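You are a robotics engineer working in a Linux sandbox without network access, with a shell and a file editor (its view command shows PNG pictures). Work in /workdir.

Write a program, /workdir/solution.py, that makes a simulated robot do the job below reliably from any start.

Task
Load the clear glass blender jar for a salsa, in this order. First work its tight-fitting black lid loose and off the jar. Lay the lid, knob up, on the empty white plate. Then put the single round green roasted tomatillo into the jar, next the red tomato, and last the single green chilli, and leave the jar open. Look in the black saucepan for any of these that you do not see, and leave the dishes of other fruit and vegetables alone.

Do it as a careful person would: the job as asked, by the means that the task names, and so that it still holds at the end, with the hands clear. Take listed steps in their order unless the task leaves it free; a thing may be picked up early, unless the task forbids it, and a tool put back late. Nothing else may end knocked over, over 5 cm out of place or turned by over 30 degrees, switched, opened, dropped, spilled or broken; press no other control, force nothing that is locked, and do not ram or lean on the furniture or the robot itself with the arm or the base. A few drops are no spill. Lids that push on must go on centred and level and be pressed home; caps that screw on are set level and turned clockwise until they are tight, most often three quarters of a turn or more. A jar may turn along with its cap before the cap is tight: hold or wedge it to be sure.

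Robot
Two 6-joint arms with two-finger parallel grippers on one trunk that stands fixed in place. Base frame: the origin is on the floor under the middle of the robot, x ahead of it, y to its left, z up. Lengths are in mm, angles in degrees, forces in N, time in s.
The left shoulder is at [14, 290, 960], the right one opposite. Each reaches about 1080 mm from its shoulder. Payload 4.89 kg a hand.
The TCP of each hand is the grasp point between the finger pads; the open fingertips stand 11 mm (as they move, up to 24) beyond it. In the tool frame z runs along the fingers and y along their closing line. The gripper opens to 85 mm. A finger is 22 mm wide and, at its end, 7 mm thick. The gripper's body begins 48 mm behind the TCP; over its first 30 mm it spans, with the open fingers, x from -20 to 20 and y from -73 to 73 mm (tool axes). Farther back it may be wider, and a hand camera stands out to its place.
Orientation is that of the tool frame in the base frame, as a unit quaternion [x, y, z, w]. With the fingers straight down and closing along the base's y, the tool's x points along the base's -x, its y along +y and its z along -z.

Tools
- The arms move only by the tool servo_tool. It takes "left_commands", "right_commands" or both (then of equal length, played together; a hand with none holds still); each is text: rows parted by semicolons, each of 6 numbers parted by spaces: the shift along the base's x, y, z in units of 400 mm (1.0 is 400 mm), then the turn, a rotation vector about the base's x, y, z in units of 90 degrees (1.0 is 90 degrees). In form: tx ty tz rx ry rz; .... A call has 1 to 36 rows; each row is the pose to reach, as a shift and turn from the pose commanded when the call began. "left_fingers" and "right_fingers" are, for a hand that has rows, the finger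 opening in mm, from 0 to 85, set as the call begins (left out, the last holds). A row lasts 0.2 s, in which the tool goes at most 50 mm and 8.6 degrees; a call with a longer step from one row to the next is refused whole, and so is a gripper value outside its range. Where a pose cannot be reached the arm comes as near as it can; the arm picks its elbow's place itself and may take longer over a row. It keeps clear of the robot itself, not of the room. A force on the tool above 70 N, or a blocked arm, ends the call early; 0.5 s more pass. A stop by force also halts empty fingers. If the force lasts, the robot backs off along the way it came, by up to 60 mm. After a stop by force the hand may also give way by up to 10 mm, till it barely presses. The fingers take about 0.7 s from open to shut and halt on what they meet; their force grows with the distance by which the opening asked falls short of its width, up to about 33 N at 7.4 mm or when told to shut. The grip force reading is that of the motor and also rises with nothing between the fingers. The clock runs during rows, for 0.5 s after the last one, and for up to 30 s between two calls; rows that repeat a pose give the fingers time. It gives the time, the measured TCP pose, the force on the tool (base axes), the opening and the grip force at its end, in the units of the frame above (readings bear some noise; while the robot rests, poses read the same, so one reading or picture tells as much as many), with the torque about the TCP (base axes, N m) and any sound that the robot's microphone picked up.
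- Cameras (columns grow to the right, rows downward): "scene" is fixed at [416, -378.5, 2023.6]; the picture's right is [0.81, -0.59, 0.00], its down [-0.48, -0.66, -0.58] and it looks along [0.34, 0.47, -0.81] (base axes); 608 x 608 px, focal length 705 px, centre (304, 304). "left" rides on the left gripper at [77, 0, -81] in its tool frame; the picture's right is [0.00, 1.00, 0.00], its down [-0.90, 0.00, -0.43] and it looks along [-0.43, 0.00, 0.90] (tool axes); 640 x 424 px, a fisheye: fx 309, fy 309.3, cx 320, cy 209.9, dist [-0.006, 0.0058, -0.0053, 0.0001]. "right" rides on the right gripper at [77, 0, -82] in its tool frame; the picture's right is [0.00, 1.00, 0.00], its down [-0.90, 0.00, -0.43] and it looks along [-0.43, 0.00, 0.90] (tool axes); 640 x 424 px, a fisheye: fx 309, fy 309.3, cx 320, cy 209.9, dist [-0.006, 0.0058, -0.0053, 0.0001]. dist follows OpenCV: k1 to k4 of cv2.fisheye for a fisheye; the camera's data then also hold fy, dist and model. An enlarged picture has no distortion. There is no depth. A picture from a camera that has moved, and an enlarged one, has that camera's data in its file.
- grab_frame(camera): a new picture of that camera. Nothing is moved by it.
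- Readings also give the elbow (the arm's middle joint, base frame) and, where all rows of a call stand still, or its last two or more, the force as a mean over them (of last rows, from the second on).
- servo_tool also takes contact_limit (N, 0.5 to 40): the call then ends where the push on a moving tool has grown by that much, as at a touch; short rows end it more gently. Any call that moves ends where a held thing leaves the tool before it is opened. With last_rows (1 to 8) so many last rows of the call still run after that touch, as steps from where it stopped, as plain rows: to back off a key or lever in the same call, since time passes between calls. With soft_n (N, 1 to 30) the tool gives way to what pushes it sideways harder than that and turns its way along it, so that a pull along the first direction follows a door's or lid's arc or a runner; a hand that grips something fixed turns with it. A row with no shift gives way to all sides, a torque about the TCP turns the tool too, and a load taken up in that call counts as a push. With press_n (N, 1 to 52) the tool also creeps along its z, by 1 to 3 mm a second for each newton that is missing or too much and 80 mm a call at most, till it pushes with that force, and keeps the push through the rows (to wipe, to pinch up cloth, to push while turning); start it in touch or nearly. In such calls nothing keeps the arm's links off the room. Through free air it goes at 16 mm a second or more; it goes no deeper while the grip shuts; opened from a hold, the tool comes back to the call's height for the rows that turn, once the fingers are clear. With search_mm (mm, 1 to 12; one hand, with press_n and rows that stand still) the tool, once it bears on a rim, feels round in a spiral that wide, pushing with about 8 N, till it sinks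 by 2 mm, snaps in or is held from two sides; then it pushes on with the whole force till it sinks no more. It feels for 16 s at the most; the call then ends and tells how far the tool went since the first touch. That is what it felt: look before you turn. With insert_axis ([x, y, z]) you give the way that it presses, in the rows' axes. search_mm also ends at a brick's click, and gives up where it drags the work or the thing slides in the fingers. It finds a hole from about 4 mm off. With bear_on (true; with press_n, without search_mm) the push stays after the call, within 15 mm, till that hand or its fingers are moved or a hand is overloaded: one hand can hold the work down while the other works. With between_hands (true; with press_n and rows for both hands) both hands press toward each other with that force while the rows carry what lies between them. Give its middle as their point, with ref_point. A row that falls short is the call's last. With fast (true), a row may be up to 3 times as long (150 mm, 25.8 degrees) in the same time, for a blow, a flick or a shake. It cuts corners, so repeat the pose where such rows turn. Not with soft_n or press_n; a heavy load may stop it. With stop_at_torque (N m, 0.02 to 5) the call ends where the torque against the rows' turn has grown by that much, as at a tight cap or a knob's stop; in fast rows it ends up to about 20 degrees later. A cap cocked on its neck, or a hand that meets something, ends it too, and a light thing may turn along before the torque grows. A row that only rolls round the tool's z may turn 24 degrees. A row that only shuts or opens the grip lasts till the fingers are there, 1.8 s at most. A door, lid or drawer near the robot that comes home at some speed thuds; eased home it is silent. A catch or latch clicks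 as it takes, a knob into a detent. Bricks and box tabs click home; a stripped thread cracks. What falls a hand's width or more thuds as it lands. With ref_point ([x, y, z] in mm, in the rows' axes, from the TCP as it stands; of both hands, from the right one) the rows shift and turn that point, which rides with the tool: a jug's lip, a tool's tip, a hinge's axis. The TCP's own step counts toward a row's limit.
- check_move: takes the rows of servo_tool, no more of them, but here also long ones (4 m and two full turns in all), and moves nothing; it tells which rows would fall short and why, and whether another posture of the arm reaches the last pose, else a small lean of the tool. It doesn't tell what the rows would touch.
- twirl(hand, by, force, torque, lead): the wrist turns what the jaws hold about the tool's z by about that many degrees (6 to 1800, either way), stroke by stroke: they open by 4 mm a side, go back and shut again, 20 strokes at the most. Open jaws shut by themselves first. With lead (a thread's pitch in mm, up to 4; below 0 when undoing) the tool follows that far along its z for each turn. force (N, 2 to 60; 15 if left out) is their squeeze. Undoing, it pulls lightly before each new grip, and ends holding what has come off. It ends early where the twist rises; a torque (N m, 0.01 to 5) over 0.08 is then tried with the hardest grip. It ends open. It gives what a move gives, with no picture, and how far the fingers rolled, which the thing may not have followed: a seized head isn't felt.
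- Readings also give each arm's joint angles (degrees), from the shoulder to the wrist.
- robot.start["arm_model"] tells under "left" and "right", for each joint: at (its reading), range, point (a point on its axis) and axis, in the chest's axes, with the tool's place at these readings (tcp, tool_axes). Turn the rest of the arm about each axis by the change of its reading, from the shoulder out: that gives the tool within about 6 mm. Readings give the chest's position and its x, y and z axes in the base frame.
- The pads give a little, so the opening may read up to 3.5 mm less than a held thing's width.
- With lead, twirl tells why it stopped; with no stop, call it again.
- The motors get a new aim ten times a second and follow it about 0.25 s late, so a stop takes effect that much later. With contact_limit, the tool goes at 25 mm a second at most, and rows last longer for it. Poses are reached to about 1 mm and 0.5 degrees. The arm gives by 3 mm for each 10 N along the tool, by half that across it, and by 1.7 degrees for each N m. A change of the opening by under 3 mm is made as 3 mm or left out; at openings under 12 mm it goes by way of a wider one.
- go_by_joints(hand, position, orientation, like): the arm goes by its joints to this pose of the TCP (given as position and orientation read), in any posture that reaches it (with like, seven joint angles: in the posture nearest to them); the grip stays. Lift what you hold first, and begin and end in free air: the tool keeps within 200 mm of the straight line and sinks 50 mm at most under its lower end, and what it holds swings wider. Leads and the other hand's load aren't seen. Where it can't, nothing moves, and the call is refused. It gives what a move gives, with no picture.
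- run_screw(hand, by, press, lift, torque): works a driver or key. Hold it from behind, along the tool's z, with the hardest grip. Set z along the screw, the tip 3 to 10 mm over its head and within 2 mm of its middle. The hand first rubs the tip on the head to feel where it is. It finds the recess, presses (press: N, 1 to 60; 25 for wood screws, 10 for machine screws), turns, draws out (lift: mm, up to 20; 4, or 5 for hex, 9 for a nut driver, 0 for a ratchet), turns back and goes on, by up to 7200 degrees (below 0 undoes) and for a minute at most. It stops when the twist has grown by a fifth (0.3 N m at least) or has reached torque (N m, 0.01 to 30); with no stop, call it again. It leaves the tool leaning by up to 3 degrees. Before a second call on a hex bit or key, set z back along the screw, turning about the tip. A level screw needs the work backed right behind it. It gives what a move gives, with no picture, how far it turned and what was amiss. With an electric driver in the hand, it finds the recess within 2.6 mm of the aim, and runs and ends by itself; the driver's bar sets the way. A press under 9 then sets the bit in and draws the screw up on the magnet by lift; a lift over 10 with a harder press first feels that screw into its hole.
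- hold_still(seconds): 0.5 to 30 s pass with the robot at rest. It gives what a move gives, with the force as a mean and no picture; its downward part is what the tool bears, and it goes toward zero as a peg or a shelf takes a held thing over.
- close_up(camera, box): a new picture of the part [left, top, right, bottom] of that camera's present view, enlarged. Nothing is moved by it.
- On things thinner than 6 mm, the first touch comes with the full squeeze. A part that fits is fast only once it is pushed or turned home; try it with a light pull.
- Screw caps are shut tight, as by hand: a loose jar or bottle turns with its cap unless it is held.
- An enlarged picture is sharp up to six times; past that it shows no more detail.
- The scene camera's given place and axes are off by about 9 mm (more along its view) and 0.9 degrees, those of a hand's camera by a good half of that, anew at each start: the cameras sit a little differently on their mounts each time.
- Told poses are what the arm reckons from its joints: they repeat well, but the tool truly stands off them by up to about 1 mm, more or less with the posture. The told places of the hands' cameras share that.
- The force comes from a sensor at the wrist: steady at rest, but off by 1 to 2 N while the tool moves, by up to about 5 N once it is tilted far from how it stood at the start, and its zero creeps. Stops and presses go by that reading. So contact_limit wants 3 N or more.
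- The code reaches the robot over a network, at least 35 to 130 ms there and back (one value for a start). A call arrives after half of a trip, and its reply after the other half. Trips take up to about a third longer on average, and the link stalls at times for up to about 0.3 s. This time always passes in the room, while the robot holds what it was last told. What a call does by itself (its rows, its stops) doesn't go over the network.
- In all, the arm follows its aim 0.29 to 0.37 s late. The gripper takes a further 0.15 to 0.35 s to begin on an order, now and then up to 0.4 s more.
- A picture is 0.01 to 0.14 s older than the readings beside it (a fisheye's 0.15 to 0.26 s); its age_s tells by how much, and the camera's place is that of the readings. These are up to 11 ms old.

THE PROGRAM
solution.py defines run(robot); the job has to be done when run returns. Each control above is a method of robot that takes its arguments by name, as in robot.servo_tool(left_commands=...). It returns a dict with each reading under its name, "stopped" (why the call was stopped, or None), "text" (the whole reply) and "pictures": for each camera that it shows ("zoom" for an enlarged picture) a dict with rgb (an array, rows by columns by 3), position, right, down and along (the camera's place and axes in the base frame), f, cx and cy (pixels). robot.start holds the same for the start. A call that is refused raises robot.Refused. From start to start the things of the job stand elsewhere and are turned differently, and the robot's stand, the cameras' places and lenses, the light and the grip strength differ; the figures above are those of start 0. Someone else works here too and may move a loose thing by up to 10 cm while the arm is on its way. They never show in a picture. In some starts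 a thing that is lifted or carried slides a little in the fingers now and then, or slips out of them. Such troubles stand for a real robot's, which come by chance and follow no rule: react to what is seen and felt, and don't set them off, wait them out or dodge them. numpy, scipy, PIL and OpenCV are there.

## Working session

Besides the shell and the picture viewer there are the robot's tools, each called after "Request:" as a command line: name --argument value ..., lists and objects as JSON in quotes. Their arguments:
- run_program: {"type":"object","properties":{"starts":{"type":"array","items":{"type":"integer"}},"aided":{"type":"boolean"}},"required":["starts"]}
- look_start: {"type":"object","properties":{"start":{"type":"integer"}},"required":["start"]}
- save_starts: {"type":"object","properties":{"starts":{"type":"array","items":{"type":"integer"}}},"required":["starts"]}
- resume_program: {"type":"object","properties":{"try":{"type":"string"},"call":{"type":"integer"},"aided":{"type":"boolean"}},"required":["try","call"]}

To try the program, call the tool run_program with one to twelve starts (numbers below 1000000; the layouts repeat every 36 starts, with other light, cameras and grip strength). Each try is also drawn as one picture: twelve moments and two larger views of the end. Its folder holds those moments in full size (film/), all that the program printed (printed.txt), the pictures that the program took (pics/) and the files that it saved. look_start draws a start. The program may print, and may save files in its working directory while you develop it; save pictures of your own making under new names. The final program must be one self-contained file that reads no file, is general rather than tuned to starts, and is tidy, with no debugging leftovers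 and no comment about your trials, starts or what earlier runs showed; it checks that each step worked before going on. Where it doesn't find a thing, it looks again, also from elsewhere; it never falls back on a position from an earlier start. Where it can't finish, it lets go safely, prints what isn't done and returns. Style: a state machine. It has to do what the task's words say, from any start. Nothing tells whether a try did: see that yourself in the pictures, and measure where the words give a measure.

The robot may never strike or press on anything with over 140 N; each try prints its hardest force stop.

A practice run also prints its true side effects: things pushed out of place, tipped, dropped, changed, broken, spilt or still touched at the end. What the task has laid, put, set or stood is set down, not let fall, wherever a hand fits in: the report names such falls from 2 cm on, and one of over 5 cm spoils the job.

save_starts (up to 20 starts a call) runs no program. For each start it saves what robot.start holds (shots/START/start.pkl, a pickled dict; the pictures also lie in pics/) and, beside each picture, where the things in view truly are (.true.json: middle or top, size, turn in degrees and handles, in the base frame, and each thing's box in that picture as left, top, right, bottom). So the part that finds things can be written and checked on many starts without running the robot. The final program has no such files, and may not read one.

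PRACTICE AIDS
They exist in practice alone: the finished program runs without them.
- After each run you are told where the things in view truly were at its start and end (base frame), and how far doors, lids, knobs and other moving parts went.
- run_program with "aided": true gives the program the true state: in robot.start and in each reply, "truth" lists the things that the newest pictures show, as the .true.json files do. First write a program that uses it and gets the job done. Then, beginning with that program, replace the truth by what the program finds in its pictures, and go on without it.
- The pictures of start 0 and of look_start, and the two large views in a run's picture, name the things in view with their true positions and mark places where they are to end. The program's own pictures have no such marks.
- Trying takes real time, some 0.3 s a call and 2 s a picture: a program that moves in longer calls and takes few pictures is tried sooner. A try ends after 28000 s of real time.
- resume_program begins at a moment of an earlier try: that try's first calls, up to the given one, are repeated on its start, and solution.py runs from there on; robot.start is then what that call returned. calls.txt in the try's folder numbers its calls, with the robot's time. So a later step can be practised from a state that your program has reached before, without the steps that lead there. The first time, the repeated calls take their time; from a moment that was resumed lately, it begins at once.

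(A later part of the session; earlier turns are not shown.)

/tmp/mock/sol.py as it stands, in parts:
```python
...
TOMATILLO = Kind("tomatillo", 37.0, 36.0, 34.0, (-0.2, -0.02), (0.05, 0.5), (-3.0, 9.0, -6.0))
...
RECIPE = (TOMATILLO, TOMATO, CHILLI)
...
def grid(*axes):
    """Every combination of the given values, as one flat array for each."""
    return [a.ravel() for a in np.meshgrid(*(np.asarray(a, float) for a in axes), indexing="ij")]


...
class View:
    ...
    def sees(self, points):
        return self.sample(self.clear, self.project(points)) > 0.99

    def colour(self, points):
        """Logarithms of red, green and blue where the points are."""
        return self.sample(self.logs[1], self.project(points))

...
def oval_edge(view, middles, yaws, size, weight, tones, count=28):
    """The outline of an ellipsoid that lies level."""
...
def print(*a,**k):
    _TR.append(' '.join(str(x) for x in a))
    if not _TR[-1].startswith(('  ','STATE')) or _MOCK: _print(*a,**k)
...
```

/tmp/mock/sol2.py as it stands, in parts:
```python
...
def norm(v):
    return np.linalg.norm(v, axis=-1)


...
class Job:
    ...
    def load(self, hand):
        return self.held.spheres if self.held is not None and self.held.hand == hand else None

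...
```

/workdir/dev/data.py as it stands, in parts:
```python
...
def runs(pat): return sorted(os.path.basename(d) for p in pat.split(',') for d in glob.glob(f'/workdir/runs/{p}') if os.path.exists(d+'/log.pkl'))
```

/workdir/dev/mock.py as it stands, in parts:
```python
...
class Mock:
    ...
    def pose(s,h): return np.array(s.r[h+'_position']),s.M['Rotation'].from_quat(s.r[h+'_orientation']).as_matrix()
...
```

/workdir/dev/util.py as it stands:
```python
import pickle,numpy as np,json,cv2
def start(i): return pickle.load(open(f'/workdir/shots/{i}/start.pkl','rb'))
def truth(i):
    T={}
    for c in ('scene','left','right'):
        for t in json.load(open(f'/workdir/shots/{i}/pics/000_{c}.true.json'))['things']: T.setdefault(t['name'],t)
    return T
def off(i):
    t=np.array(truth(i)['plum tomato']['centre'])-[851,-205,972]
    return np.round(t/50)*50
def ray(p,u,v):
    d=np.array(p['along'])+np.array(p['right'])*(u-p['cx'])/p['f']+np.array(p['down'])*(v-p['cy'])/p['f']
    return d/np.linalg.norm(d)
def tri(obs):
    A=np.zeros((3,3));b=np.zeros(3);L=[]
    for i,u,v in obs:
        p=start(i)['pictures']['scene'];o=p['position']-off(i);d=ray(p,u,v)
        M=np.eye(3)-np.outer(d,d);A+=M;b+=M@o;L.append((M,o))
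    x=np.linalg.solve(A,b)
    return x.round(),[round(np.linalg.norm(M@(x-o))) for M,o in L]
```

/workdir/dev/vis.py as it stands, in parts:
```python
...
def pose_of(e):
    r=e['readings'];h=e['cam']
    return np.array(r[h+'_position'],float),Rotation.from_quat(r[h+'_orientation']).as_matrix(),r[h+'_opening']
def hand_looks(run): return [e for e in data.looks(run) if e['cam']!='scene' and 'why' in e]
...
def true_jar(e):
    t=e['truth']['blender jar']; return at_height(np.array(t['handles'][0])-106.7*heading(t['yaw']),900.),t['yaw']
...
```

View /workdir/view/c408.png

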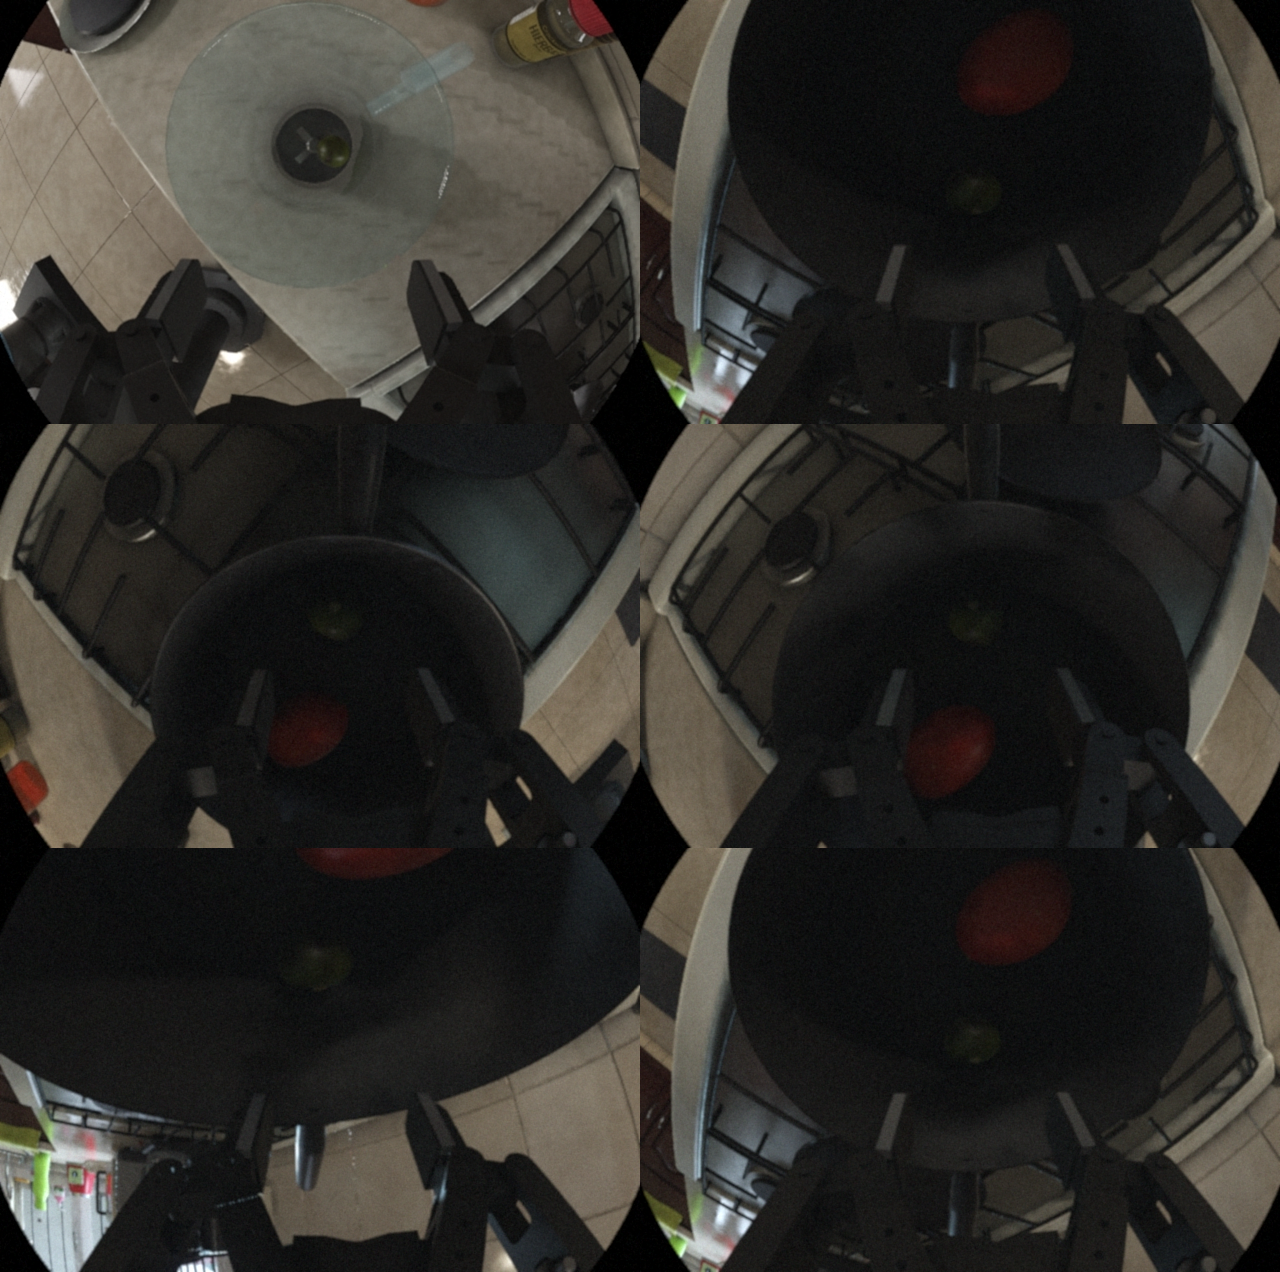

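```bash
cd /workdir && timeout 500 python dev/picmock.py runs/071_start408 2>&1 | grep -E "PIC|tomatillo|Could|END|Error" | head -70; cat dev/audit.py
```

```text
  PIC 003_left.png off 0.8
  PIC 007_right.png off 0.5
  PIC 010_left.png off 0.4
  PIC 013_right.png off 1.0
  PIC 015_left.png off 0.6
  PIC 019_left.png off 0.6
  PIC 020_right.png off 1.0
  PIC 024_right.png off 1.2
  PIC 030_left.png off 1.2
  PIC 031_right.png off 0.6
  PIC 037_left.png off 1.4
  PIC 038_right.png off 0.5
  SEE find_item tomatillo [ 939.8 -333.9  964. ] yaw 0 0.44 err 1
  PIC 045_left.png off 1.6
  PIC 046_right.png off 1.1
  PIC 056_left.png off 0.4
  PIC 079_left.png off 2.8
  PIC 080_right.png off 0.8
  PIC 089_left.png off 1.4
  PIC 095_right.png off 0.5
  SEE find_item tomatillo None  0.0 
Could not pick an ingredient up: the tomatillo is not in sight.
  PIC 101_left.png off 0.7
  PIC 102_right.png off 2.0
  PIC 108_left.png off 0.6
  PIC 109_right.png off 0.3
  SEE find_item tomatillo [ 938.8 -331.4  964. ] yaw 0 0.48 err 4
  PIC 115_right.png off 0.9
  SEE find_item tomatillo None  0.0 
Could not pick an ingredient up: the tomatillo is not in sight.
  PIC 121_left.png off 1.1
  PIC 122_right.png off 1.5
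  PIC 128_left.png off 0.7
  PIC 129_right.png off 0.8
  SEE find_item tomatillo [ 940.4 -335.5  964. ] yaw 0 0.45 err 1
  PIC 135_right.png off 0.4
  SEE find_item tomatillo None  0.0 
Could not pick an ingredient up: the tomatillo is not in sight.
  PIC 140_left.png off 0.5
  PIC 141_right.png off 0.4
  PIC 147_left.png off 0.9
  PIC 148_right.png off 0.6
  SEE find_item tomatillo [ 938.8 -332.4  964. ] yaw 0 0.46 err 3
  PIC 154_right.png off 0.3
  SEE find_item tomatillo None  0.0 
Could not pick an ingredient up: the tomatillo is not in sight.
  PIC 160_left.png off 0.5
  PIC 161_right.png off 1.0
  PIC 166_left.png off 0.3
  PIC 167_right.png off 0.5
  SEE find_item tomatillo [ 938.8 -331.1  964. ] yaw 0 0.44 err 4
  PIC 173_right.png off 0.8
  SEE find_item tomatillo None  0.0 
Could not pick an ingredient up: the tomatillo is not in sight.
  PIC 179_left.png off 0.4
  PIC 180_right.png off 0.9
  PIC 185_left.png off 0.4
  PIC 186_right.png off 0.9
  SEE find_item tomatillo [ 947.6 -339.6  964. ] yaw 0 0.42 err 10
  PIC 192_right.png off 0.5
  SEE find_item tomatillo None  0.0 
Could not pick an ingredient up: the tomatillo is not in sight.
  PIC 198_left.png off 0.4
  PIC 199_right.png off 1.2
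  PIC 204_left.png off 0.2
  PIC 205_right.png off 0.4
  SEE find_item tomatillo [ 939.4 -333.3  964. ] yaw 0 0.4 err 2
  PIC 211_right.png off 0.7
  SEE find_item tomatillo [ 940.2 -335.2  964. ] yaw 0 0.46 err 1
  #187 201.3 r rows5  [926.8, -324.2, 1064.0] F [0.0, 0.0, 0.0] op 36 17.099999999999998   | tomatillo [926, -325, 1052] y-93 t29
import sys,re,glob,collections,numpy as np
S=collections.defaultdict(list); odd=[]
for f in sorted(f for p in sys.argv[1].split(',') for f in glob.glob(f'/workdir/runs/{p}/trace.txt')):
    run=f.split('/')[-2].replace('start',''); st=''
    for l in open(f):
        if l.startswith('STATE'): st=l.split()[1]
        elif l.startswith('  SEE'):
            w=l.split(); name=w[1]+(' '+w[2] if w[1] in('find_item','is_in_jar') else '')
            if 'None' in l or 'BIG' in l or 'False' in l: odd.append((run,st,l.strip()[4:90])); 
            m=re.search(r'((?: +-?\d\.\d+)+) (?:err (-?\d+))?',l[l.rfind(']')+1:] if ']' in l else l[l.index(name.split()[0])+len(name)+7:])
            if m and 'None' not in l: S[name,st if st in('survey','check') else 'near'].append((float(m.group(1).split()[-1]),abs(int(m.group(2) or 0)),run))
        elif l.startswith(('SHORT','Could','Not done','While')): odd.append((run,st,l.strip()[:110]))
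        elif l.startswith('  #') and 'rows' in l:
            F=re.search(r'F \[(.*?)\]',l); F=np.linalg.norm([float(x) for x in F.group(1).split(',')])
            if 'row ' in l and st not in('lay_lid','set_down'): odd.append((run,st,l.strip()[:150]))
            S['force',st].append((-F,0,run))
            t=re.search(r'jar \[.*?\] y\S+ t(\d+)',l)
            if t and int(t.group(1))>1: odd.append((run,st,'tilt '+t.group(1)))
for k,v in sorted(S.items()):
    a=min(v); b=max(v,key=lambda x:x[1]); print('%-22s %-10s n%4d min %.2f (%s) med %.2f  err max %d (%s)'%(*k,len(v),a[0],a[2],np.median([x[0] for x in v]),b[1],b[2]))
for o in odd: print(*o)
```

```bash
cd /workdir && cat dev/data.py; cat dev/replay.py; cat dev/replay.sh; ls runs/*/log.pkl | wc -l; ls -d runs/* | sed 's/_start.*//' | uniq -c | tr '\n' ' '; du -sh runs; df -h . | tail -1
```

```text
"""dataset of looks from logged runs"""
import pickle,glob,json,cv2,numpy as np,os
def loadpic(f):
    p=json.load(open(f[:-4]+'.json'));p={k:(np.array(v) if isinstance(v,list) else v) for k,v in p.items()}
    p['rgb']=cv2.imread(f)[:,:,::-1].copy();return p
def looks(run):
    L=pickle.load(open(f'/workdir/runs/{run}/log.pkl','rb'))
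    F=sorted(f for f in glob.glob(f'/workdir/runs/{run}/pics/*.png') if not os.path.basename(f).startswith('000'))
    G=[e for e in L if e['name'] in('grab_frame','close_up')]
    assert len(F)==len(G),(run,len(F),len(G))
    for e,f in zip(G,F): e['file']=f; e['run']=run; e['cam']=e['kw']['camera']
    return G
def runs(pat): return sorted(os.path.basename(d) for p in pat.split(',') for d in glob.glob(f'/workdir/runs/{p}') if os.path.exists(d+'/log.pkl'))
"""replay.py pattern part names: vision on the logged pictures; prints err(true/false score)"""
exec(open('/workdir/dev/vis.py').read())
_fit=fit; AWAY=[None]
def fit(views, outline, guesses, spacing, slack, near=None):
    if AWAY[0] is not None and len(guesses): guesses=guesses[norm((guesses[:,:3]-AWAY[0])[:,:2])>45]
    return _fit(views, outline, guesses, spacing, slack, None)
want=sys.argv[3].split(','); OUT=[]
def both(name,why,e,f,truth):
    if name not in want: return
    AWAY[0]=None; x=f(); a=SC[-1]; AWAY[0]=truth; f(); b=SC[-1]; AWAY[0]=None
    x=x.middle if isinstance(x,Item) else x
    OUT.append((name,why,e['run'],os.path.basename(e['file']),999 if x is None else norm((x-truth)[:2]),a,b))
rng=np.random.default_rng(0)
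for run in data.runs(sys.argv[1])[int(sys.argv[2])::2]:
    G=hand_looks(run); o=offs(run); groups=[]
    for e in G:
        g=groups[-1] if groups else None
        if g and g[-1]['why']==e['why'] and (e['why']=='survey' and len(g)<4 or e['why'] in('measure_jar','measure_handle','measure') and e['cam']=='right' and e['n']==g[-1]['n']+1): g.append(e)
        else: groups.append([e])
    for g in groups:
        e=g[-1]; why=e['why'] if e['why']!='look_from' else e['state']+'1'; vs=[V(x) for x in g]; j,hy=true_jar(e)
        w=World(jar=j,handle=hy,knob=true_knob(e),corner=o+[648,-35,900],pan=o+[850.5,-241,947],plate=at_height(T(e,'enamel plate'),900),clutter=e['world']['clutter'])
        d=np.r_[rng.uniform(-60,60,2),0]; S=why=='survey'
        if S and not w.clutter: w.clutter=find_clutter(vs,w)
        if S: both('corner',why,e,lambda:find_corner([V(x,False) for x in g]),w.corner); both('pan',why,e,lambda:find_pan(vs,w),w.pan)
        if S or why=='measure': both('plate',why,e,lambda:find_plate(vs,w,None if S else w.plate+d),w.plate)
        if S and not e['held'] or why=='measure_knob': both('knob',why+str(int(w.lid_is_on)),e,lambda:find_knob(vs,w,None if S else w.knob+d),w.knob)
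        if S and not w.lid_is_on or why in('measure_jar','measure_handle','peek1'): both('jar',why+str(len(vs)),e,lambda:find_jar(vs,w,j+d),j)
        for k in RECIPE:
            c=T(e,NAMES[k]); inj=norm((c-j)[:2])<60 and c[2]<1000
            if why=='peek1' and 'in' in want and norm((vs[0].place-j)[:2])<80:
                spots = np.vstack([places_about(at_height(w.jar, z), 42.0, 4.0) for z in (COLLAR_Z + 20.0, CONTENTS_Z - 15.0)]); spots = spots[norm(spots[:, :2] - w.jar[:2]) < 42.0]
                s=colour_share(k,vs[0],spots).max(); OUT.append(('in',k.name+str(int(inj)),run,os.path.basename(e['file']),0,s,s))
            if inj or e['held'] and e['held'][1]==k.name: continue
            if S: both(k.name,why,e,lambda:find_item(k,vs,w),c)
            elif why=='measure_item' and k.name in e['items'] and min(e['items'],key=lambda n:norm(e['items'][n][0]-pose_of(e)[0]))==k.name: both(k.name,why,e,lambda:find_item(k,vs,w,c+d),c)
pickle.dump(OUT,open(f'/tmp/replay{sys.argv[2]}.pkl','wb'))
#!/bin/bash
cd /workdir; (python dev/replay.py "$1" 0 $2 & python dev/replay.py "$1" 1 $2; wait)
python - <<'P'
import pickle,numpy as np
R=sum((pickle.load(open(f'/tmp/replay{i}.pkl','rb')) for i in (0,1)),[])
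for k in sorted({r[:2] for r in R}):
    r=[x for x in R if x[:2]==k]; e,a,b=np.array([x[4:] for x in r]).T; i=np.argmin(a-b); j=np.argmax(e)
    print('%-9s %-16s n%3d err %.0f/%.0f/%.0f true %.2f/%.2f false %.2f/%.2f margin %.2f'%(*k,len(r),*np.percentile(e,[50,90,100]),a.min(),np.median(a),np.median(b),b.max(),(a-b).min()),r[i][2][:3]+'_'+r[i][2][9:],r[i][3][:5],'| worst',r[j][2][:3]+'_'+r[j][2][9:],r[j][3][:5])
P
183
      1 runs/003       1 runs/004       1 runs/005       1 runs/006       1 runs/007       1 runs/008       4 runs/009       1 runs/010       1 runs/011       1 runs/012       1 runs/013       1 runs/014       8 runs/015       8 runs/016      12 runs/017       8 runs/018       8 runs/019      12 runs/020       1 runs/021       1 runs/022       1 runs/023       1 runs/024       1 runs/025      12 runs/026       6 runs/027       1 runs/028      12 runs/029      12 runs/030      12 runs/031       1 runs/032       1 runs/033      12 runs/034      12 runs/035      12 runs/036      12 runs/037       3 runs/038       1 runs/039       1 runs/040       1 runs/041       1 runs/042       1 runs/043       1 runs/044       1 runs/045       1 runs/046       1 runs/047       1 runs/048       1 runs/049       1 runs/050       1 runs/051       1 runs/052       1 runs/053       1 runs/054       1 runs/055       1 runs/056       1 runs/057       1 runs/058       8 runs/059       1 runs/060       6 runs/061      12 runs/062      12 runs/063       2 runs/064       1 runs/065       1 runs/066       1 runs/067      12 runs/068      12 runs/069       8 runs/070      12 runs/071 4.6G	runs
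/dev/vda        252G  6.2G   75G   8% /
```

```bash
cd /workdir && python - <<'E'
import cv2,numpy as np
for n,(u,v) in (('095',(336,193)),('115',(336,198)),('135',(335,198)),('192',(318,118)),('211',(333,195))):
    im=cv2.GaussianBlur(cv2.imread(f'runs/071_start408/pics/{n}_right.png')[...,::-1].astype(np.float32),(0,0),3)
    print(n,im[v,u].round(1),im[v,u+45].round(1),im[v-35,u].round(1),im[2:8,2:8].mean((0,1)).round(1))
im=cv2.imread('runs/071_start408/pics/109_right.png'); cv2.imwrite('view/a.png',np.hstack([im,cv2.imread('runs/071_start408/pics/102_right.png')]))
E
```

```text
095 [19.9 21.3 15.1] [12.2 13.4 13.9] [10.9 12.5 12.6] [1.1 1.  0.8]
115 [20.8 23.1 16.1] [13.7 15.4 15.1] [11.8 12.7 12.3] [0.9 1.  1. ]
135 [20.2 21.8 16. ] [13.8 14.8 15.5] [12.6 13.5 13.8] [0.8 0.8 0.7]
192 [23.9 25.3 17.6] [14.6 15.6 15.5] [13.3 14.5 13.4] [1.2 1.  1.3]
211 [23.9 25.7 19.2] [13.8 14.4 15.2] [13.  14.  14.6] [1.5 1.6 1.5]
```

```bash
cd /workdir && cat dev/vis.py; head -30 runs/071_start408/calls.txt; cat runs/071_start408/printed.txt | head; cat runs/071_start408/pics/095_right.json; ls runs/071_start408 ; for r in 026 029 030 031 034 035 036 037 059 061 062 069 070; do echo -n "$r: "; ls runs/${r}_*/log.pkl 2>/dev/null | wc -l; done
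```

```text
import sys,glob,pickle; sys.path.insert(0,'/workdir/dev')
import data
exec(compile(''.join(open(f).read() for f in sorted(glob.glob('/workdir/src/[a-e]_*.py'))),'/tmp/vis_src.py','exec'))
open('/tmp/vis_src.py','w').write(''.join(open(f).read() for f in sorted(glob.glob('/workdir/src/[a-e]_*.py'))))
def pose_of(e):
    r=e['readings'];h=e['cam']
    return np.array(r[h+'_position'],float),Rotation.from_quat(r[h+'_orientation']).as_matrix(),r[h+'_opening']
def hand_looks(run): return [e for e in data.looks(run) if e['cam']!='scene' and 'why' in e]
def gam(im,g=0.55): return (255*(im/255.)**g).astype(np.uint8)
def canvas(v,sc=1): return cv2.resize(gam(v.rgb)[...,::-1].copy(),None,fx=sc,fy=sc,interpolation=cv2.INTER_CUBIC)
def dots(im,v,P,sc=1,col=(0,255,0),r=0):
    for u in (v.project(np.asarray(P,float).reshape(-1,3))+0.5)*sc-0.5:
        if np.isfinite(u).all() and abs(u).max()<1e4: cv2.circle(im,(int(round(u[0])),int(round(u[1]))),r,col,-1)
def sheet(ims,cols,out='/workdir/view/a.png',sc=1):
    H=max(i.shape[0] for i in ims);W=max(i.shape[1] for i in ims);rows=(len(ims)+cols-1)//cols
    C=np.zeros((rows*H,cols*W,3),np.uint8)
    for k,im in enumerate(ims): C[k//cols*H:k//cols*H+im.shape[0],k%cols*W:k%cols*W+im.shape[1]]=im
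    cv2.imwrite(out,C if sc==1 else cv2.resize(C,None,fx=sc,fy=sc,interpolation=cv2.INTER_AREA))
def label(im,t): cv2.putText(im,str(t),(4,14),0,0.45,(0,255,255),1); return im
def T(e,n,k='centre'):
    t=e['truth'].get(n); return None if t is None else np.array(t[k],float)
def true_knob(e): return T(e,'blender lid','handles')[0]
def true_jar(e):
    t=e['truth']['blender jar']; return at_height(np.array(t['handles'][0])-106.7*heading(t['yaw']),900.),t['yaw']
def bodies_of(e):
    r=e['readings']; return [body_spheres(h,np.array(r[h+'_joint angles'])[[0,1,3,4,5,6]],r[h+'_opening'],e['load'][h]) for h in HANDS]
def mkview(e,err=np.zeros(3),hide=True,cast=(0,0,0)):
    v=View(data.loadpic(e['file']),Camera(err,e.get('aims',{}).get(e['cam'],(0,0)),cast))
    if hide:
        for m,r in bodies_of(e): v.hide(m,r+4)
    return v
def draw(im,v,edges,sc=1,slack=0):
    for E in edges:
        st,w=v.steps(E,slack)
        for p,s,ww,w0 in zip(E.points[0],st[0],w[0],np.broadcast_to(E.weight,st.shape)[0]):
            if w0>0: dots(im,v,p,sc,(255,0,0) if ww==0 else (0,255,0) if s>0.4 else (0,255,255) if s>0 else (0,0,255),1 if sc>1 else 0)
import os
_CAL=pickle.load(open('/tmp/cal.pkl','rb')) if os.path.exists('/tmp/cal.pkl') else {}
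def cal(run,h):
    if (run,h) not in _CAL:
        vs=[View(data.loadpic(f'/workdir/runs/{run}/pics/000_{h}.png'),np.zeros(3))]+[mkview(e,hide=False) for e in hand_looks(run) if e['cam']==h][:1]
        _CAL[run,h]=find_mount_error(vs)[0]; pickle.dump(_CAL,open('/tmp/cal.pkl','wb'))
    return _CAL[run,h]
def _err(e): return e['errors'][e['cam']] if 'errors' in e else cal(e['run'],e['cam'])
_CA={}
def _cast(e):
    if 'casts' in e: return e['casts'][e['cam']]
    k=e['run'],e['cam']
    if k not in _CA: _CA[k]=find_cast([mkview(g,_err(g),False) for g in hand_looks(e['run'])[:4] if g['cam']==e['cam']],offs(e['run'])+[648,-35,900])
    return _CA[k]
def V(e,hide=True): return mkview(e,_err(e),hide,_cast(e))
def offs(run): return np.round((np.array(pickle.load(open(f"/workdir/runs/{run}/log.pkl",'rb'))[0]['truth']['plum tomato']['centre'])-[851,-205,972])/50)*50
def ortho(v,x0,x1,y0,y1,z,sc,off=np.zeros(3),step=50):
    X,Y=np.meshgrid(np.arange(x1,x0,-1/sc),np.arange(y1,y0,-1/sc),indexing='ij')
    im=gam(v.sample(v.rgb,v.project(np.stack([X,Y,X*0+z],-1)+off)).clip(0,255))[...,::-1].copy()
    for x in range(x0,x1,step):
        r=min(int((x1-x)*sc),im.shape[0]-1); im[r,::4]=(0,255,255); cv2.putText(im,str(x),(1,r-2),0,0.35,(0,255,255))
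    for y in range(y0,y1,step):
        c=min(int((y1-y)*sc),im.shape[1]-1); im[::4,c]=(0,255,255); cv2.putText(im,str(y),(c+1,10),0,0.35,(0,255,255))
    return im
_good=good; SC=[]
def good(found,least):
    SC.append(found[1]); return _good(found,least)
def err(a,b,n=2): return '   --    ' if a is None else ' '.join('%4.0f'%x for x in (a-b)[:n])
NAMES={TOMATILLO:'roasted tomatillo',TOMATO:'plum tomato',CHILLI:'jalapeno chilli'}
1 0.1 s check_move
2 2.7 s servo_tool
3 2.8 s grab_frame
4 2.9 s check_move
5 5.5 s servo_tool
6 5.5 s grab_frame
7 5.7 s check_move
8 8.0 s servo_tool
9 8.1 s grab_frame
10 8.3 s check_move
11 10.4 s servo_tool
12 10.5 s grab_frame
13 11.7 s grab_frame
14 11.9 s check_move
15 15.6 s servo_tool
16 15.7 s grab_frame
17 18.1 s grab_frame
18 18.3 s check_move
19 22.1 s servo_tool
20 22.1 s grab_frame
21 24.1 s check_move
22 27.9 s servo_tool
23 28.0 s check_move
24 31.8 s servo_tool
25 31.9 s grab_frame
26 32.0 s grab_frame
27 32.2 s check_move
28 34.5 s servo_tool
29 34.6 s check_move
30 36.8 s servo_tool
Could not pick an ingredient up: the tomatillo is not in sight.
Could not pick an ingredient up: the tomatillo is not in sight.
Could not pick an ingredient up: the tomatillo is not in sight.
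Could not pick an ingredient up: the tomatillo is not in sight.
Could not pick an ingredient up: the tomatillo is not in sight.
Could not pick an ingredient up: the tomatillo is not in sight.
The jar is loaded and open.
{"position": [866.5, -256.7, 1130.8], "right": [0.7588, 0.6506, 0.032], "down": [0.5173, -0.6317, 0.5774], "along": [0.3958, -0.4216, -0.8159], "f": 309.0, "cx": 320.0, "cy": 209.9, "fy": 309.3, "dist": [-0.006, 0.0058, -0.0053, 0.0001], "model": "fisheye", "age_s": 0.241}calls.txt
film
film.png
pics
printed.txt
solution.py
026: 12
029: 12
030: 12
031: 12
034: 12
035: 12
036: 12
037: 12
059: 0
061: 0
062: 12
069: 0
070: 8
```

```bash
cd /workdir && cat > dev/mklog.py <<'E'
"""mklog.py runs... : replay an unaided try's pictures offline and keep the vision's inputs (as far as the replay follows)"""
import sys,json,glob,os,cv2,pickle,copy,io,contextlib,numpy as np
RUNS=[os.path.abspath(a) for a in sys.argv[1:]]
exec(open('/workdir/dev/mock.py').read().split('import pickle\nMAPS')[0])
src=open('/workdir/final_071.py').read()+open('/workdir/dev/hook_log.py').read()+'\n_MOCK=True\n'
class Stop(BaseException): pass
os.makedirs('/workdir/dev/replayed',exist_ok=True)
for run in RUNS:
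    i=int(run.split('start')[1])%36; d='/tmp/mock/%d'%os.getpid(); os.makedirs(d,exist_ok=True); os.chdir(d)
    M={'__name__':'__main__'}; exec(compile(src,'sol2.py','exec'),M)
    pics=[f for f in sorted(glob.glob(run+'/pics/*.png')) if '/000_' not in f]; used=[]
    class PM(Mock):
        def trouble(s,*a): pass
        def grab_frame(s,camera):
            if not pics or camera not in os.path.basename(pics[0]): raise Stop
            f=pics.pop(0); d=json.load(open(f[:-4]+'.json')); d={k:np.array(v) if isinstance(v,list) else v for k,v in d.items()}; d['rgb']=cv2.imread(f)[...,::-1]
            p,R=s.pose(camera)
            if np.linalg.norm(p+R@M['CAMERA_PLACE']-d['position'])>15: raise Stop
            used.append(f); return {'pictures':{camera:d},'truth':copy.deepcopy(list(s.T.values()))}
    b=io.StringIO()
    with contextlib.redirect_stdout(b):
        try: M['run'](PM(i,M))
        except Stop: pass
    G=[e for e in M['_R'].log if e['name']=='grab_frame']
    for e,f in zip(G,used): e['file']=f; e['run']=os.path.basename(run); e['cam']=e['kw']['camera']
    pickle.dump(G,open('/workdir/dev/replayed/%s.pkl'%os.path.basename(run),'wb')); open('/workdir/dev/replayed/%s.txt'%os.path.basename(run),'w').write(b.getvalue())
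    print(os.path.basename(run),len(used),'of',len(used)+len(pics),flush=True)
E
R=($(ls -d runs/063_* runs/068_* runs/069_* runs/071_*)); a=(); b=(); for i in "${!R[@]}"; do if ((i%2)); then a+=(${R[$i]}); else b+=(${R[$i]}); fi; done
export OMP_NUM_THREADS=1 OPENBLAS_NUM_THREADS=1; time (python dev/mklog.py ${a[@]} > /tmp/l0 2>&1 & python dev/mklog.py ${b[@]} > /tmp/l1 2>&1; wait); cat /tmp/l0 /tmp/l1 | sort | tr '\n' ';'
```

```text
Still running in the background as job /tmp/bash_jobs.1000/cf3db77f78b7 (pid 16078).
```

```bash
cd /workdir && cat > dev/col1.py <<'E'
"""collect raw colours of the items in the logged looks"""
exec(open('/workdir/dev/vis.py').read())
def all_looks():
    for run in data.runs('026_*,029_*,030_*,031_*,034_*,035_*,036_*,037_*,062_*,070_*'):
        try: yield run,hand_looks(run)
        except AssertionError: pass
    for f in sorted(glob.glob('/workdir/dev/replayed/*.pkl')):
        yield os.path.basename(f)[:-4],[e for e in pickle.load(open(f,'rb')) if 'why' in e]
E
cat /tmp/l0 /tmp/l1 | wc -l
```

```text
43
```

```bash
cd /workdir && cat /tmp/bash_jobs.1000/cf3db77f78b7/stdout; echo; grep -h -E "SEE (find_item|is_in_jar)" dev/replayed/*.txt | awk '{print $2,$3,($4=="None"||$4=="False")?$4:"ok"}' | sort | uniq -c; grep -H -E "find_item.*None|False" dev/replayed/*.txt | cut -c14-100
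cat > dev/col2.py <<'E'
exec(open('/workdir/dev/col1.py').read())
OUT=[]
for run,G in all_looks():
    for e in G:
        if 'casts' not in e or not e['casts'] or e['why'] not in('survey','measure_item','look_from'): continue
        w=e['world']
        if w['corner'] is None: continue
        v=None
        for k in RECIPE:
            c=T(e,NAMES[k])
            if c is None: continue
            j,_=true_jar(e); inj=norm((c-j)[:2])<60
            if e['held'] and e['held'][1]==k.name or inj: continue
            if e['why']=='measure_item':
                if not(k.name in e['items'] and min(e['items'],key=lambda n:norm(e['items'][n][0]-pose_of(e)[0]))==k.name): continue
                if norm((e['items'][k.name][0]-c)[:2])>15: continue
            elif not(k is TOMATILLO and e['why']=='survey' and e['cam']=='right' and pose_of(e)[0][1]<-300): continue
            v=v or V(e)
            ball=np.stack(grid(*[[-0.17*k.width,0.17*k.width]]*3),-1); P=c+np.vstack([ball,0.3*k.width*np.eye(3),-0.3*k.width*np.eye(3)])
            if not v.sees(P).all(): continue
            raw=np.exp(v.colour(P)+e['casts'][e['cam']])-12
            E=oval_edge(v,c[None],np.array([T(e,NAMES[k],'yaw')]),np.array([k.length,k.width,k.height])+14,1.,None)
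            bg=np.exp(v.colour(E.points[0])+e['casts'][e['cam']])-12
            OUT.append((k.name,e['why'],run,os.path.basename(e['file']),raw,bg,np.exp(e['casts'][e['cam']])-12,norm(v.place-c)))
pickle.dump(OUT,open('/tmp/col.pkl','wb')); print(len(OUT))
E
time python dev/col2.py
```

```text
063_start300 35 of 35;063_start301 13 of 41;063_start302 33 of 39;063_start303 40 of 40;063_start304 42 of 42;063_start305 15 of 45;063_start306 20 of 35;063_start307 17 of 39;063_start308 31 of 40;063_start309 24 of 41;063_start310 41 of 41;063_start311 17 of 39;068_start312 16 of 41;068_start313 20 of 33;068_start314 42 of 42;068_start315 46 of 46;068_start316 40 of 40;068_start317 34 of 34;068_start318 26 of 40;068_start319 35 of 35;068_start320 41 of 41;068_start321 34 of 34;068_start322 24 of 42;068_start323 27 of 37;069_start324 17 of 46;069_start325 28 of 33;069_start326 42 of 42;069_start327 41 of 41;069_start328 30 of 62;069_start329 15 of 35;069_start330 45 of 45;069_start331 34 of 34;069_start332 20 of 33;069_start333 34 of 34;069_start334 27 of 33;069_start335 42 of 42;071_start400 20 of 39;071_start401 37 of 37;071_start402 22 of 41;071_start403 20 of 34;071_start404 24 of 33;071_start405 15 of 37;071_start406 28 of 34;071_start407 15 of 38;071_start408 64 of 64;071_start409 41 of 41;071_start410 26 of 39;071_start411 40 of 40;
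     93 find_item chilli ok
      6 find_item tomatillo None
     90 find_item tomatillo ok
      1 find_item tomato None
     93 find_item tomato ok
     21 is_in_jar chilli ok
     28 is_in_jar tomatillo ok
     26 is_in_jar tomato ok
069_start328.txt:  SEE find_item tomato None  0.26 
071_start408.txt:  SEE find_item tomatillo None  0.0 
071_start408.txt:  SEE find_item tomatillo None  0.0 
071_start408.txt:  SEE find_item tomatillo None  0.0 
071_start408.txt:  SEE find_item tomatillo None  0.0 
071_start408.txt:  SEE find_item tomatillo None  0.0 
071_start408.txt:  SEE find_item tomatillo None  0.0 
731
real	0m41.230s
user	0m33.633s
sys	0m5.924s
```

```bash
cd /workdir && cat > dev/col3.py <<'E'
import pickle,numpy as np
import matplotlib; matplotlib.use('Agg'); import matplotlib.pyplot as plt
D=pickle.load(open('/tmp/col.pkl','rb'))
def old(raw,c): return np.log(raw+12)-np.log(c+12)
def new(raw,c,o=12): return np.log(raw/(c/c.mean())+o)
fig,ax=plt.subplots(2,4,figsize=(18,9))
for r,f in enumerate((old,new)):
    for k,col in (('tomatillo','olive'),('chilli','g')):
        R=[d for d in D if d[0]==k]; L=np.array([np.median(f(d[4],d[6]),0) for d in R]); B=np.array([np.median(f(d[5],d[6]),0) for d in R]); br=np.array([np.median(d[4][:,1]) for d in R]); cy=np.array([np.log(d[6][1]/d[6][2]) for d in R])
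        ax[r,0].scatter(L[:,0]-L[:,1],L[:,1]-L[:,2],s=6,c=col); ax[r,0].scatter(B[:,0]-B[:,1],B[:,1]-B[:,2],s=4,c='k' if k=='tomatillo' else 'gray')
        ax[r,1].scatter(br,L[:,1]-L[:,2],s=6,c=col); ax[r,2].scatter(cy,L[:,1]-L[:,2],s=6,c=col); ax[r,3].scatter(br,L[:,0]-L[:,1],s=6,c=col)
        if k=='tomatillo': ax[r,2].scatter(cy,B[:,1]-B[:,2],s=4,c='k')
    for a,t in zip(ax[r],('red/yellow','G/yellow','castyellow/yellow','G/red')): a.set_title(t); a.grid()
plt.tight_layout(); plt.savefig('view/a.png',dpi=80)
E
python dev/col3.py
```

```text
Traceback (most recent call last):
  File "/workdir/dev/col3.py", line 2, in <module>
    import matplotlib; matplotlib.use('Agg'); import matplotlib.pyplot as plt
    ^^^^^^^^^^^^^^^^^
ModuleNotFoundError: No module named 'matplotlib'
```

View /workdir/view/a.png

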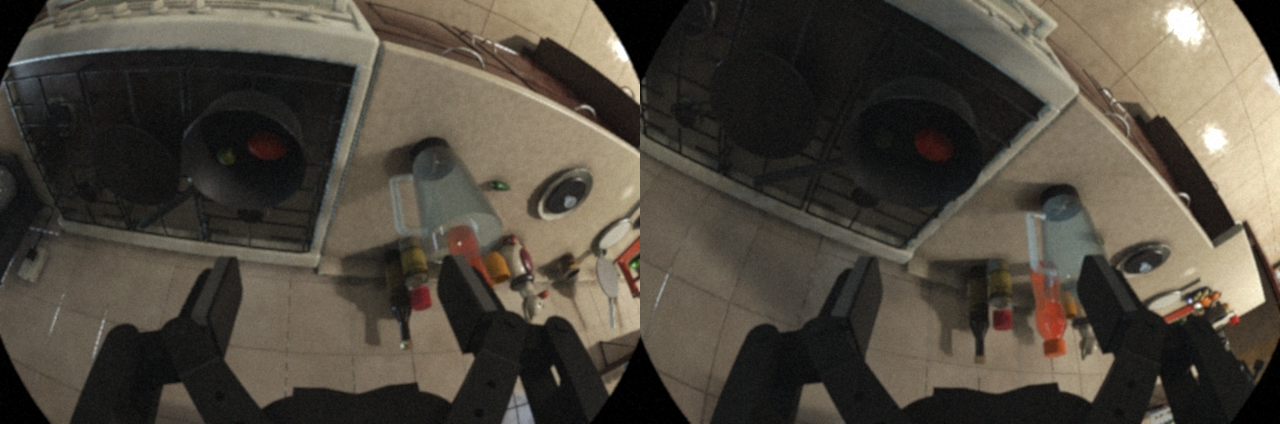

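```bash
cd /workdir && cat > dev/col3.py <<'E'
import pickle,numpy as np
np.set_printoptions(precision=2,suppress=True,linewidth=200)
D=pickle.load(open('/tmp/col.pkl','rb'))
def old(raw,c): return np.log(raw+12)-np.log(c+12)
def new(raw,c,o=12): return np.log(raw/(c/c.mean())+o)
P=[0,1,5,50,95,99,100]
C=np.array([d[6] for d in D]); print('counter G',np.percentile(C[:,1],P),'red',np.percentile(np.log(C[:,0]/C[:,1]),P),'yel',np.percentile(np.log(C[:,1]/C[:,2]),P))
for k in('tomatillo','chilli','tomato'):
    R=[d for d in D if d[0]==k]; print(k,len(R),'G',np.percentile([np.median(d[4][:,1]) for d in R],P))
    for name,f in (('old',old),('new',new),('new4',lambda r,c:new(r,c,4))):
        L=np.array([np.median(f(d[4],d[6]),0) for d in R]); B=np.array([np.median(f(d[5],d[6]),0) for d in R])
        print('  %-4s red'%name,np.percentile(L[:,0]-L[:,1],P),'yel',np.percentile(L[:,1]-L[:,2],P),'| bg red',np.percentile(B[:,0]-B[:,1],[1,50,99]),'yel',np.percentile(B[:,1]-B[:,2],[1,50,99]))
R=[d for d in D if d[0]=='tomatillo']; R.sort(key=lambda d:np.median(old(d[4],d[6])@[0,1,-1]))
for d in R[:25]: print(d[2],d[3],d[1],np.median(d[4],0).round(),np.median(d[5],0).round(),d[6].round(),'%.2f %.2f bg %.2f'%(np.median(old(d[4],d[6])@[0,1,-1]),np.median(new(d[4],d[6])@[0,1,-1]),np.median(new(d[5],d[6])@[0,1,-1])))
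E
python dev/col3.py
```

```text
counter G [ 77.87  84.6   90.86 107.03 128.97 155.33 174.82] red [-0.04 -0.    0.03  0.09  0.16  0.17  0.2 ] yel [0.05 0.07 0.1  0.16 0.24 0.25 0.25]
tomatillo 366 G [14.   16.46 18.67 26.77 49.78 57.67 80.86]
  old  red [-0.19 -0.18 -0.16 -0.13 -0.08 -0.07 -0.02] yel [-0.07 -0.04  0.03  0.18  0.29  0.34  0.45] | bg red [-0.13 -0.08  0.03] yel [-0.18 -0.12  0.04]
  new  red [-0.16 -0.15 -0.14 -0.11 -0.07 -0.05 -0.02] yel [-0.02  0.02  0.08  0.22  0.33  0.37  0.46] | bg red [-0.09 -0.04  0.04] yel [-0.11 -0.06  0.05]
  new4 red [-0.2  -0.19 -0.18 -0.14 -0.08 -0.07 -0.03] yel [-0.03  0.03  0.11  0.29  0.42  0.48  0.52] | bg red [-0.13 -0.06  0.04] yel [-0.16 -0.09  0.06]
chilli 177 G [28.19 28.76 30.68 42.7  56.07 64.68 68.8 ]
  old  red [-0.49 -0.47 -0.46 -0.38 -0.28 -0.25 -0.22] yel [0.12 0.13 0.17 0.27 0.38 0.42 0.44] | bg red [-0.17 -0.03  0.01] yel [-0.05  0.01  0.13]
  new  red [-0.47 -0.45 -0.43 -0.35 -0.25 -0.23 -0.21] yel [0.13 0.15 0.2  0.31 0.41 0.46 0.48] | bg red [-0.16 -0.02  0.01] yel [-0.04  0.02  0.14]
  new4 red [-0.56 -0.55 -0.52 -0.44 -0.32 -0.27 -0.25] yel [0.15 0.17 0.24 0.38 0.51 0.57 0.57] | bg red [-0.18 -0.03  0.02] yel [-0.04  0.02  0.16]
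tomato 188 G [12.73 14.13 16.09 22.28 35.16 40.08 47.59]
  old  red [0.37 0.45 0.61 0.83 0.97 1.03 1.06] yel [-0.11 -0.08 -0.04  0.06  0.16  0.19  0.22] | bg red [-0.12 -0.06  0.04] yel [-0.2  -0.13 -0.01]
  new  red [0.38 0.47 0.61 0.83 0.97 1.03 1.06] yel [-0.03 -0.02  0.03  0.11  0.19  0.22  0.27] | bg red [-0.07 -0.02  0.04] yel [-0.11 -0.07  0.  ]
  new4 red [0.49 0.6  0.76 1.   1.13 1.18 1.2 ] yel [-0.05 -0.02  0.03  0.14  0.25  0.29  0.34] | bg red [-0.11 -0.03  0.05] yel [-0.17 -0.1   0.  ]
071_start408 180_right.png survey [16. 17. 14.] [12. 13. 13.] [128. 117.  99.] -0.06 -0.01 bg -0.09
071_start408 161_right.png survey [17. 19. 17.] [14. 16. 16.] [128. 117.  99.] -0.05 -0.00 bg -0.11
035_start211 031_right.png survey [16. 17. 13.] [11. 11. 11.] [121. 111.  89.] -0.05 0.03 bg -0.10
071_start408 102_right.png survey [19. 20. 18.] [14. 15. 15.] [128. 117.  99.] -0.04 0.01 bg -0.10
071_start408 199_right.png survey [20. 22. 18.] [16. 17. 17.] [128. 117.  99.] -0.04 0.01 bg -0.10
071_start408 031_right.png survey [17. 19. 15.] [13. 14. 14.] [128. 117.  99.] -0.04 0.02 bg -0.10
036_start232 031_right.png survey [16. 17. 12.] [12. 12. 12.] [136. 120.  97.] -0.03 0.05 bg -0.10
069_start332 031_right.png survey [16. 15. 11.] [12. 11. 10.] [109.  93.  74.] -0.03 0.06 bg -0.06
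034_start197 031_right.png survey [16. 16. 13.] [12. 12. 12.] [100.  99.  84.] -0.02 0.03 bg -0.07
071_start408 122_right.png survey [17. 19. 16.] [13. 14. 14.] [128. 117.  99.] -0.02 0.04 bg -0.09
071_start408 141_right.png survey [16. 18. 14.] [12. 13. 13.] [128. 117.  99.] -0.01 0.04 bg -0.10
071_start408 192_right.png measure_item [21. 22. 16.] [14. 15. 16.] [128. 117.  99.] -0.00 0.04 bg -0.12
036_start212 031_right.png survey [22. 23. 18.] [16. 15. 15.] [125. 116.  99.] 0.01 0.05 bg -0.05
034_start121 031_right.png survey [17. 17. 12.] [11. 12. 11.] [111.  98.  80.] 0.02 0.10 bg -0.09
070_start395 031_right.png survey [22. 21. 14.] [13. 12. 11.] [125. 107.  85.] 0.02 0.09 bg -0.09
071_start408 211_right.png measure_item [22. 24. 18.] [13. 14. 15.] [128. 117.  99.] 0.02 0.07 bg -0.11
071_start408 095_right.png measure_item [19. 21. 15.] [11. 13. 13.] [128. 117.  99.] 0.02 0.07 bg -0.10
071_start408 115_right.png measure_item [16. 19. 14.] [13. 14. 14.] [128. 117.  99.] 0.03 0.08 bg -0.11
029_start130 022_right.png survey [20. 20. 13.] [13. 11. 10.] [106.  95.  76.] 0.03 0.10 bg -0.07
068_start313 031_right.png survey [18. 19. 13.] [12. 11. 11.] [119. 108.  90.] 0.03 0.09 bg -0.06
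035_start201 031_right.png survey [12. 14. 11.] [8. 8. 8.] [93. 89. 77.] 0.03 0.08 bg -0.07
030_start159 022_right.png survey [21. 22. 17.] [16. 15. 15.] [128. 120. 102.] 0.03 0.08 bg -0.07
071_start402 031_right.png survey [21. 22. 15.] [12. 12. 10.] [120. 102.  80.] 0.04 0.12 bg -0.07
035_start202 031_right.png survey [18. 17. 12.] [12. 11. 10.] [112.  97.  79.] 0.04 0.11 bg -0.04
063_start310 031_right.png survey [20. 21. 15.] [13. 13. 12.] [109. 102.  90.] 0.05 0.08 bg -0.04
```

```bash
cd /workdir && cat > dev/col3.py <<'E'
import pickle,numpy as np
np.set_printoptions(precision=2,suppress=True,linewidth=220)
D=pickle.load(open('/tmp/col.pkl','rb'))
def old(raw,c): return np.log(raw+12)-np.log(c+12)
def veil(raw,c,v=12): return np.log((raw-v)/((c-v)/(c-v).mean())+v+12)
P=[0,1,5,50,95,99,100]
for k in('tomatillo','chilli','tomato'):
    R=[d for d in D if d[0]==k]; print(k,len(R))
    for name,f in (('old',old),('v12',veil),('v8',lambda r,c:veil(r,c,8))):
        L=np.array([np.median(f(d[4],d[6]),0) for d in R]); B=np.array([np.median(f(d[5],d[6]),0) for d in R])
        print('  %-4s red'%name,np.percentile(L[:,0]-L[:,1],P),'yel',np.percentile(L[:,1]-L[:,2],P),'| bg red',np.percentile(B[:,0]-B[:,1],[1,50,99]),'yel',np.percentile(B[:,1]-B[:,2],[1,50,99]))
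def share(f,d,red,yel):
    L=f(d[4],d[6]); r=L[:,0]-L[:,1]; y=L[:,1]-L[:,2]; return ((red[0]<r)&(r<red[1])&(yel[0]<y)&(y<yel[1])).mean()
for name,f,red,yel in (('old',old,(-.2,-.02),(.05,.5)),('v12',veil,(-.2,.0),(.07,.55)),('v12',veil,(-.2,-.01),(.07,.55)),('v8',lambda r,c:veil(r,c,8),(-.2,-.01),(.05,.55)),('v8',lambda r,c:veil(r,c,8),(-.2,-.02),(.05,.55))):
  for why in('survey','measure_item'):
    s=np.array([share(f,d,red,yel) for d in D if d[0]=='tomatillo' and d[1]==why]); print(name,red,yel,why,len(s),np.percentile(s,[0,1,2,5,10,50]),(s<=.55).sum())
E
python dev/col3.py
```

```text
tomatillo 366
  old  red [-0.19 -0.18 -0.16 -0.13 -0.08 -0.07 -0.02] yel [-0.07 -0.04  0.03  0.18  0.29  0.34  0.45] | bg red [-0.13 -0.08  0.03] yel [-0.18 -0.12  0.04]
  v12  red [-0.17 -0.13 -0.12 -0.08 -0.04 -0.01  0.  ] yel [0.04 0.09 0.15 0.29 0.4  0.44 0.48] | bg red [-0.06 -0.01  0.06] yel [-0.05  0.01  0.1 ]
  v8   red [-0.16 -0.14 -0.12 -0.09 -0.05 -0.03 -0.02] yel [0.02 0.07 0.13 0.27 0.37 0.41 0.48] | bg red [-0.07 -0.02  0.05] yel [-0.06 -0.01  0.06]
chilli 177
  old  red [-0.49 -0.47 -0.46 -0.38 -0.28 -0.25 -0.22] yel [0.12 0.13 0.17 0.27 0.38 0.42 0.44] | bg red [-0.17 -0.03  0.01] yel [-0.05  0.01  0.13]
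  v12  red [-0.45 -0.42 -0.41 -0.33 -0.23 -0.21 -0.17] yel [0.14 0.17 0.24 0.36 0.48 0.52 0.53] | bg red [-0.16 -0.02  0.02] yel [-0.03  0.03  0.15]
  v8   red [-0.46 -0.43 -0.41 -0.34 -0.24 -0.21 -0.18] yel [0.14 0.16 0.23 0.34 0.45 0.5  0.5 ] | bg red [-0.16 -0.02  0.02] yel [-0.03  0.02  0.15]
tomato 188
  old  red [0.37 0.45 0.61 0.83 0.97 1.03 1.06] yel [-0.11 -0.08 -0.04  0.06  0.16  0.19  0.22] | bg red [-0.12 -0.06  0.04] yel [-0.2  -0.13 -0.01]
  v12  red [0.4  0.48 0.62 0.83 0.97 1.03 1.06] yel [0.04 0.07 0.1  0.17 0.26 0.28 0.34] | bg red [-0.04  0.02  0.09] yel [-0.04  0.01  0.09]
  v8   red [0.39 0.48 0.62 0.83 0.97 1.03 1.06] yel [0.02 0.04 0.07 0.15 0.23 0.25 0.31] | bg red [-0.06  0.    0.07] yel [-0.07 -0.02  0.03]
old (-0.2, -0.02) (0.05, 0.5) survey 202 [0.   0.   0.   0.22 0.5  0.86] 28
old (-0.2, -0.02) (0.05, 0.5) measure_item 164 [0.21 0.36 0.39 0.57 0.64 0.86] 7
v12 (-0.2, 0.0) (0.07, 0.55) survey 202 [0.29 0.43 0.57 0.71 0.86 1.  ] 4
v12 (-0.2, 0.0) (0.07, 0.55) measure_item 164 [0.57 0.62 0.64 0.71 0.79 1.  ] 0
v12 (-0.2, -0.01) (0.07, 0.55) survey 202 [0.29 0.43 0.5  0.71 0.86 1.  ] 5
v12 (-0.2, -0.01) (0.07, 0.55) measure_item 164 [0.43 0.47 0.52 0.64 0.71 0.93] 4
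v8 (-0.2, -0.01) (0.05, 0.55) survey 202 [0.36 0.5  0.64 0.72 0.86 1.  ] 3
v8 (-0.2, -0.01) (0.05, 0.55) measure_item 164 [0.57 0.62 0.64 0.71 0.79 1.  ] 0
v8 (-0.2, -0.02) (0.05, 0.55) survey 202 [0.36 0.43 0.57 0.71 0.86 1.  ] 4
v8 (-0.2, -0.02) (0.05, 0.55) measure_item 164 [0.43 0.5  0.57 0.64 0.71 0.93] 3
```

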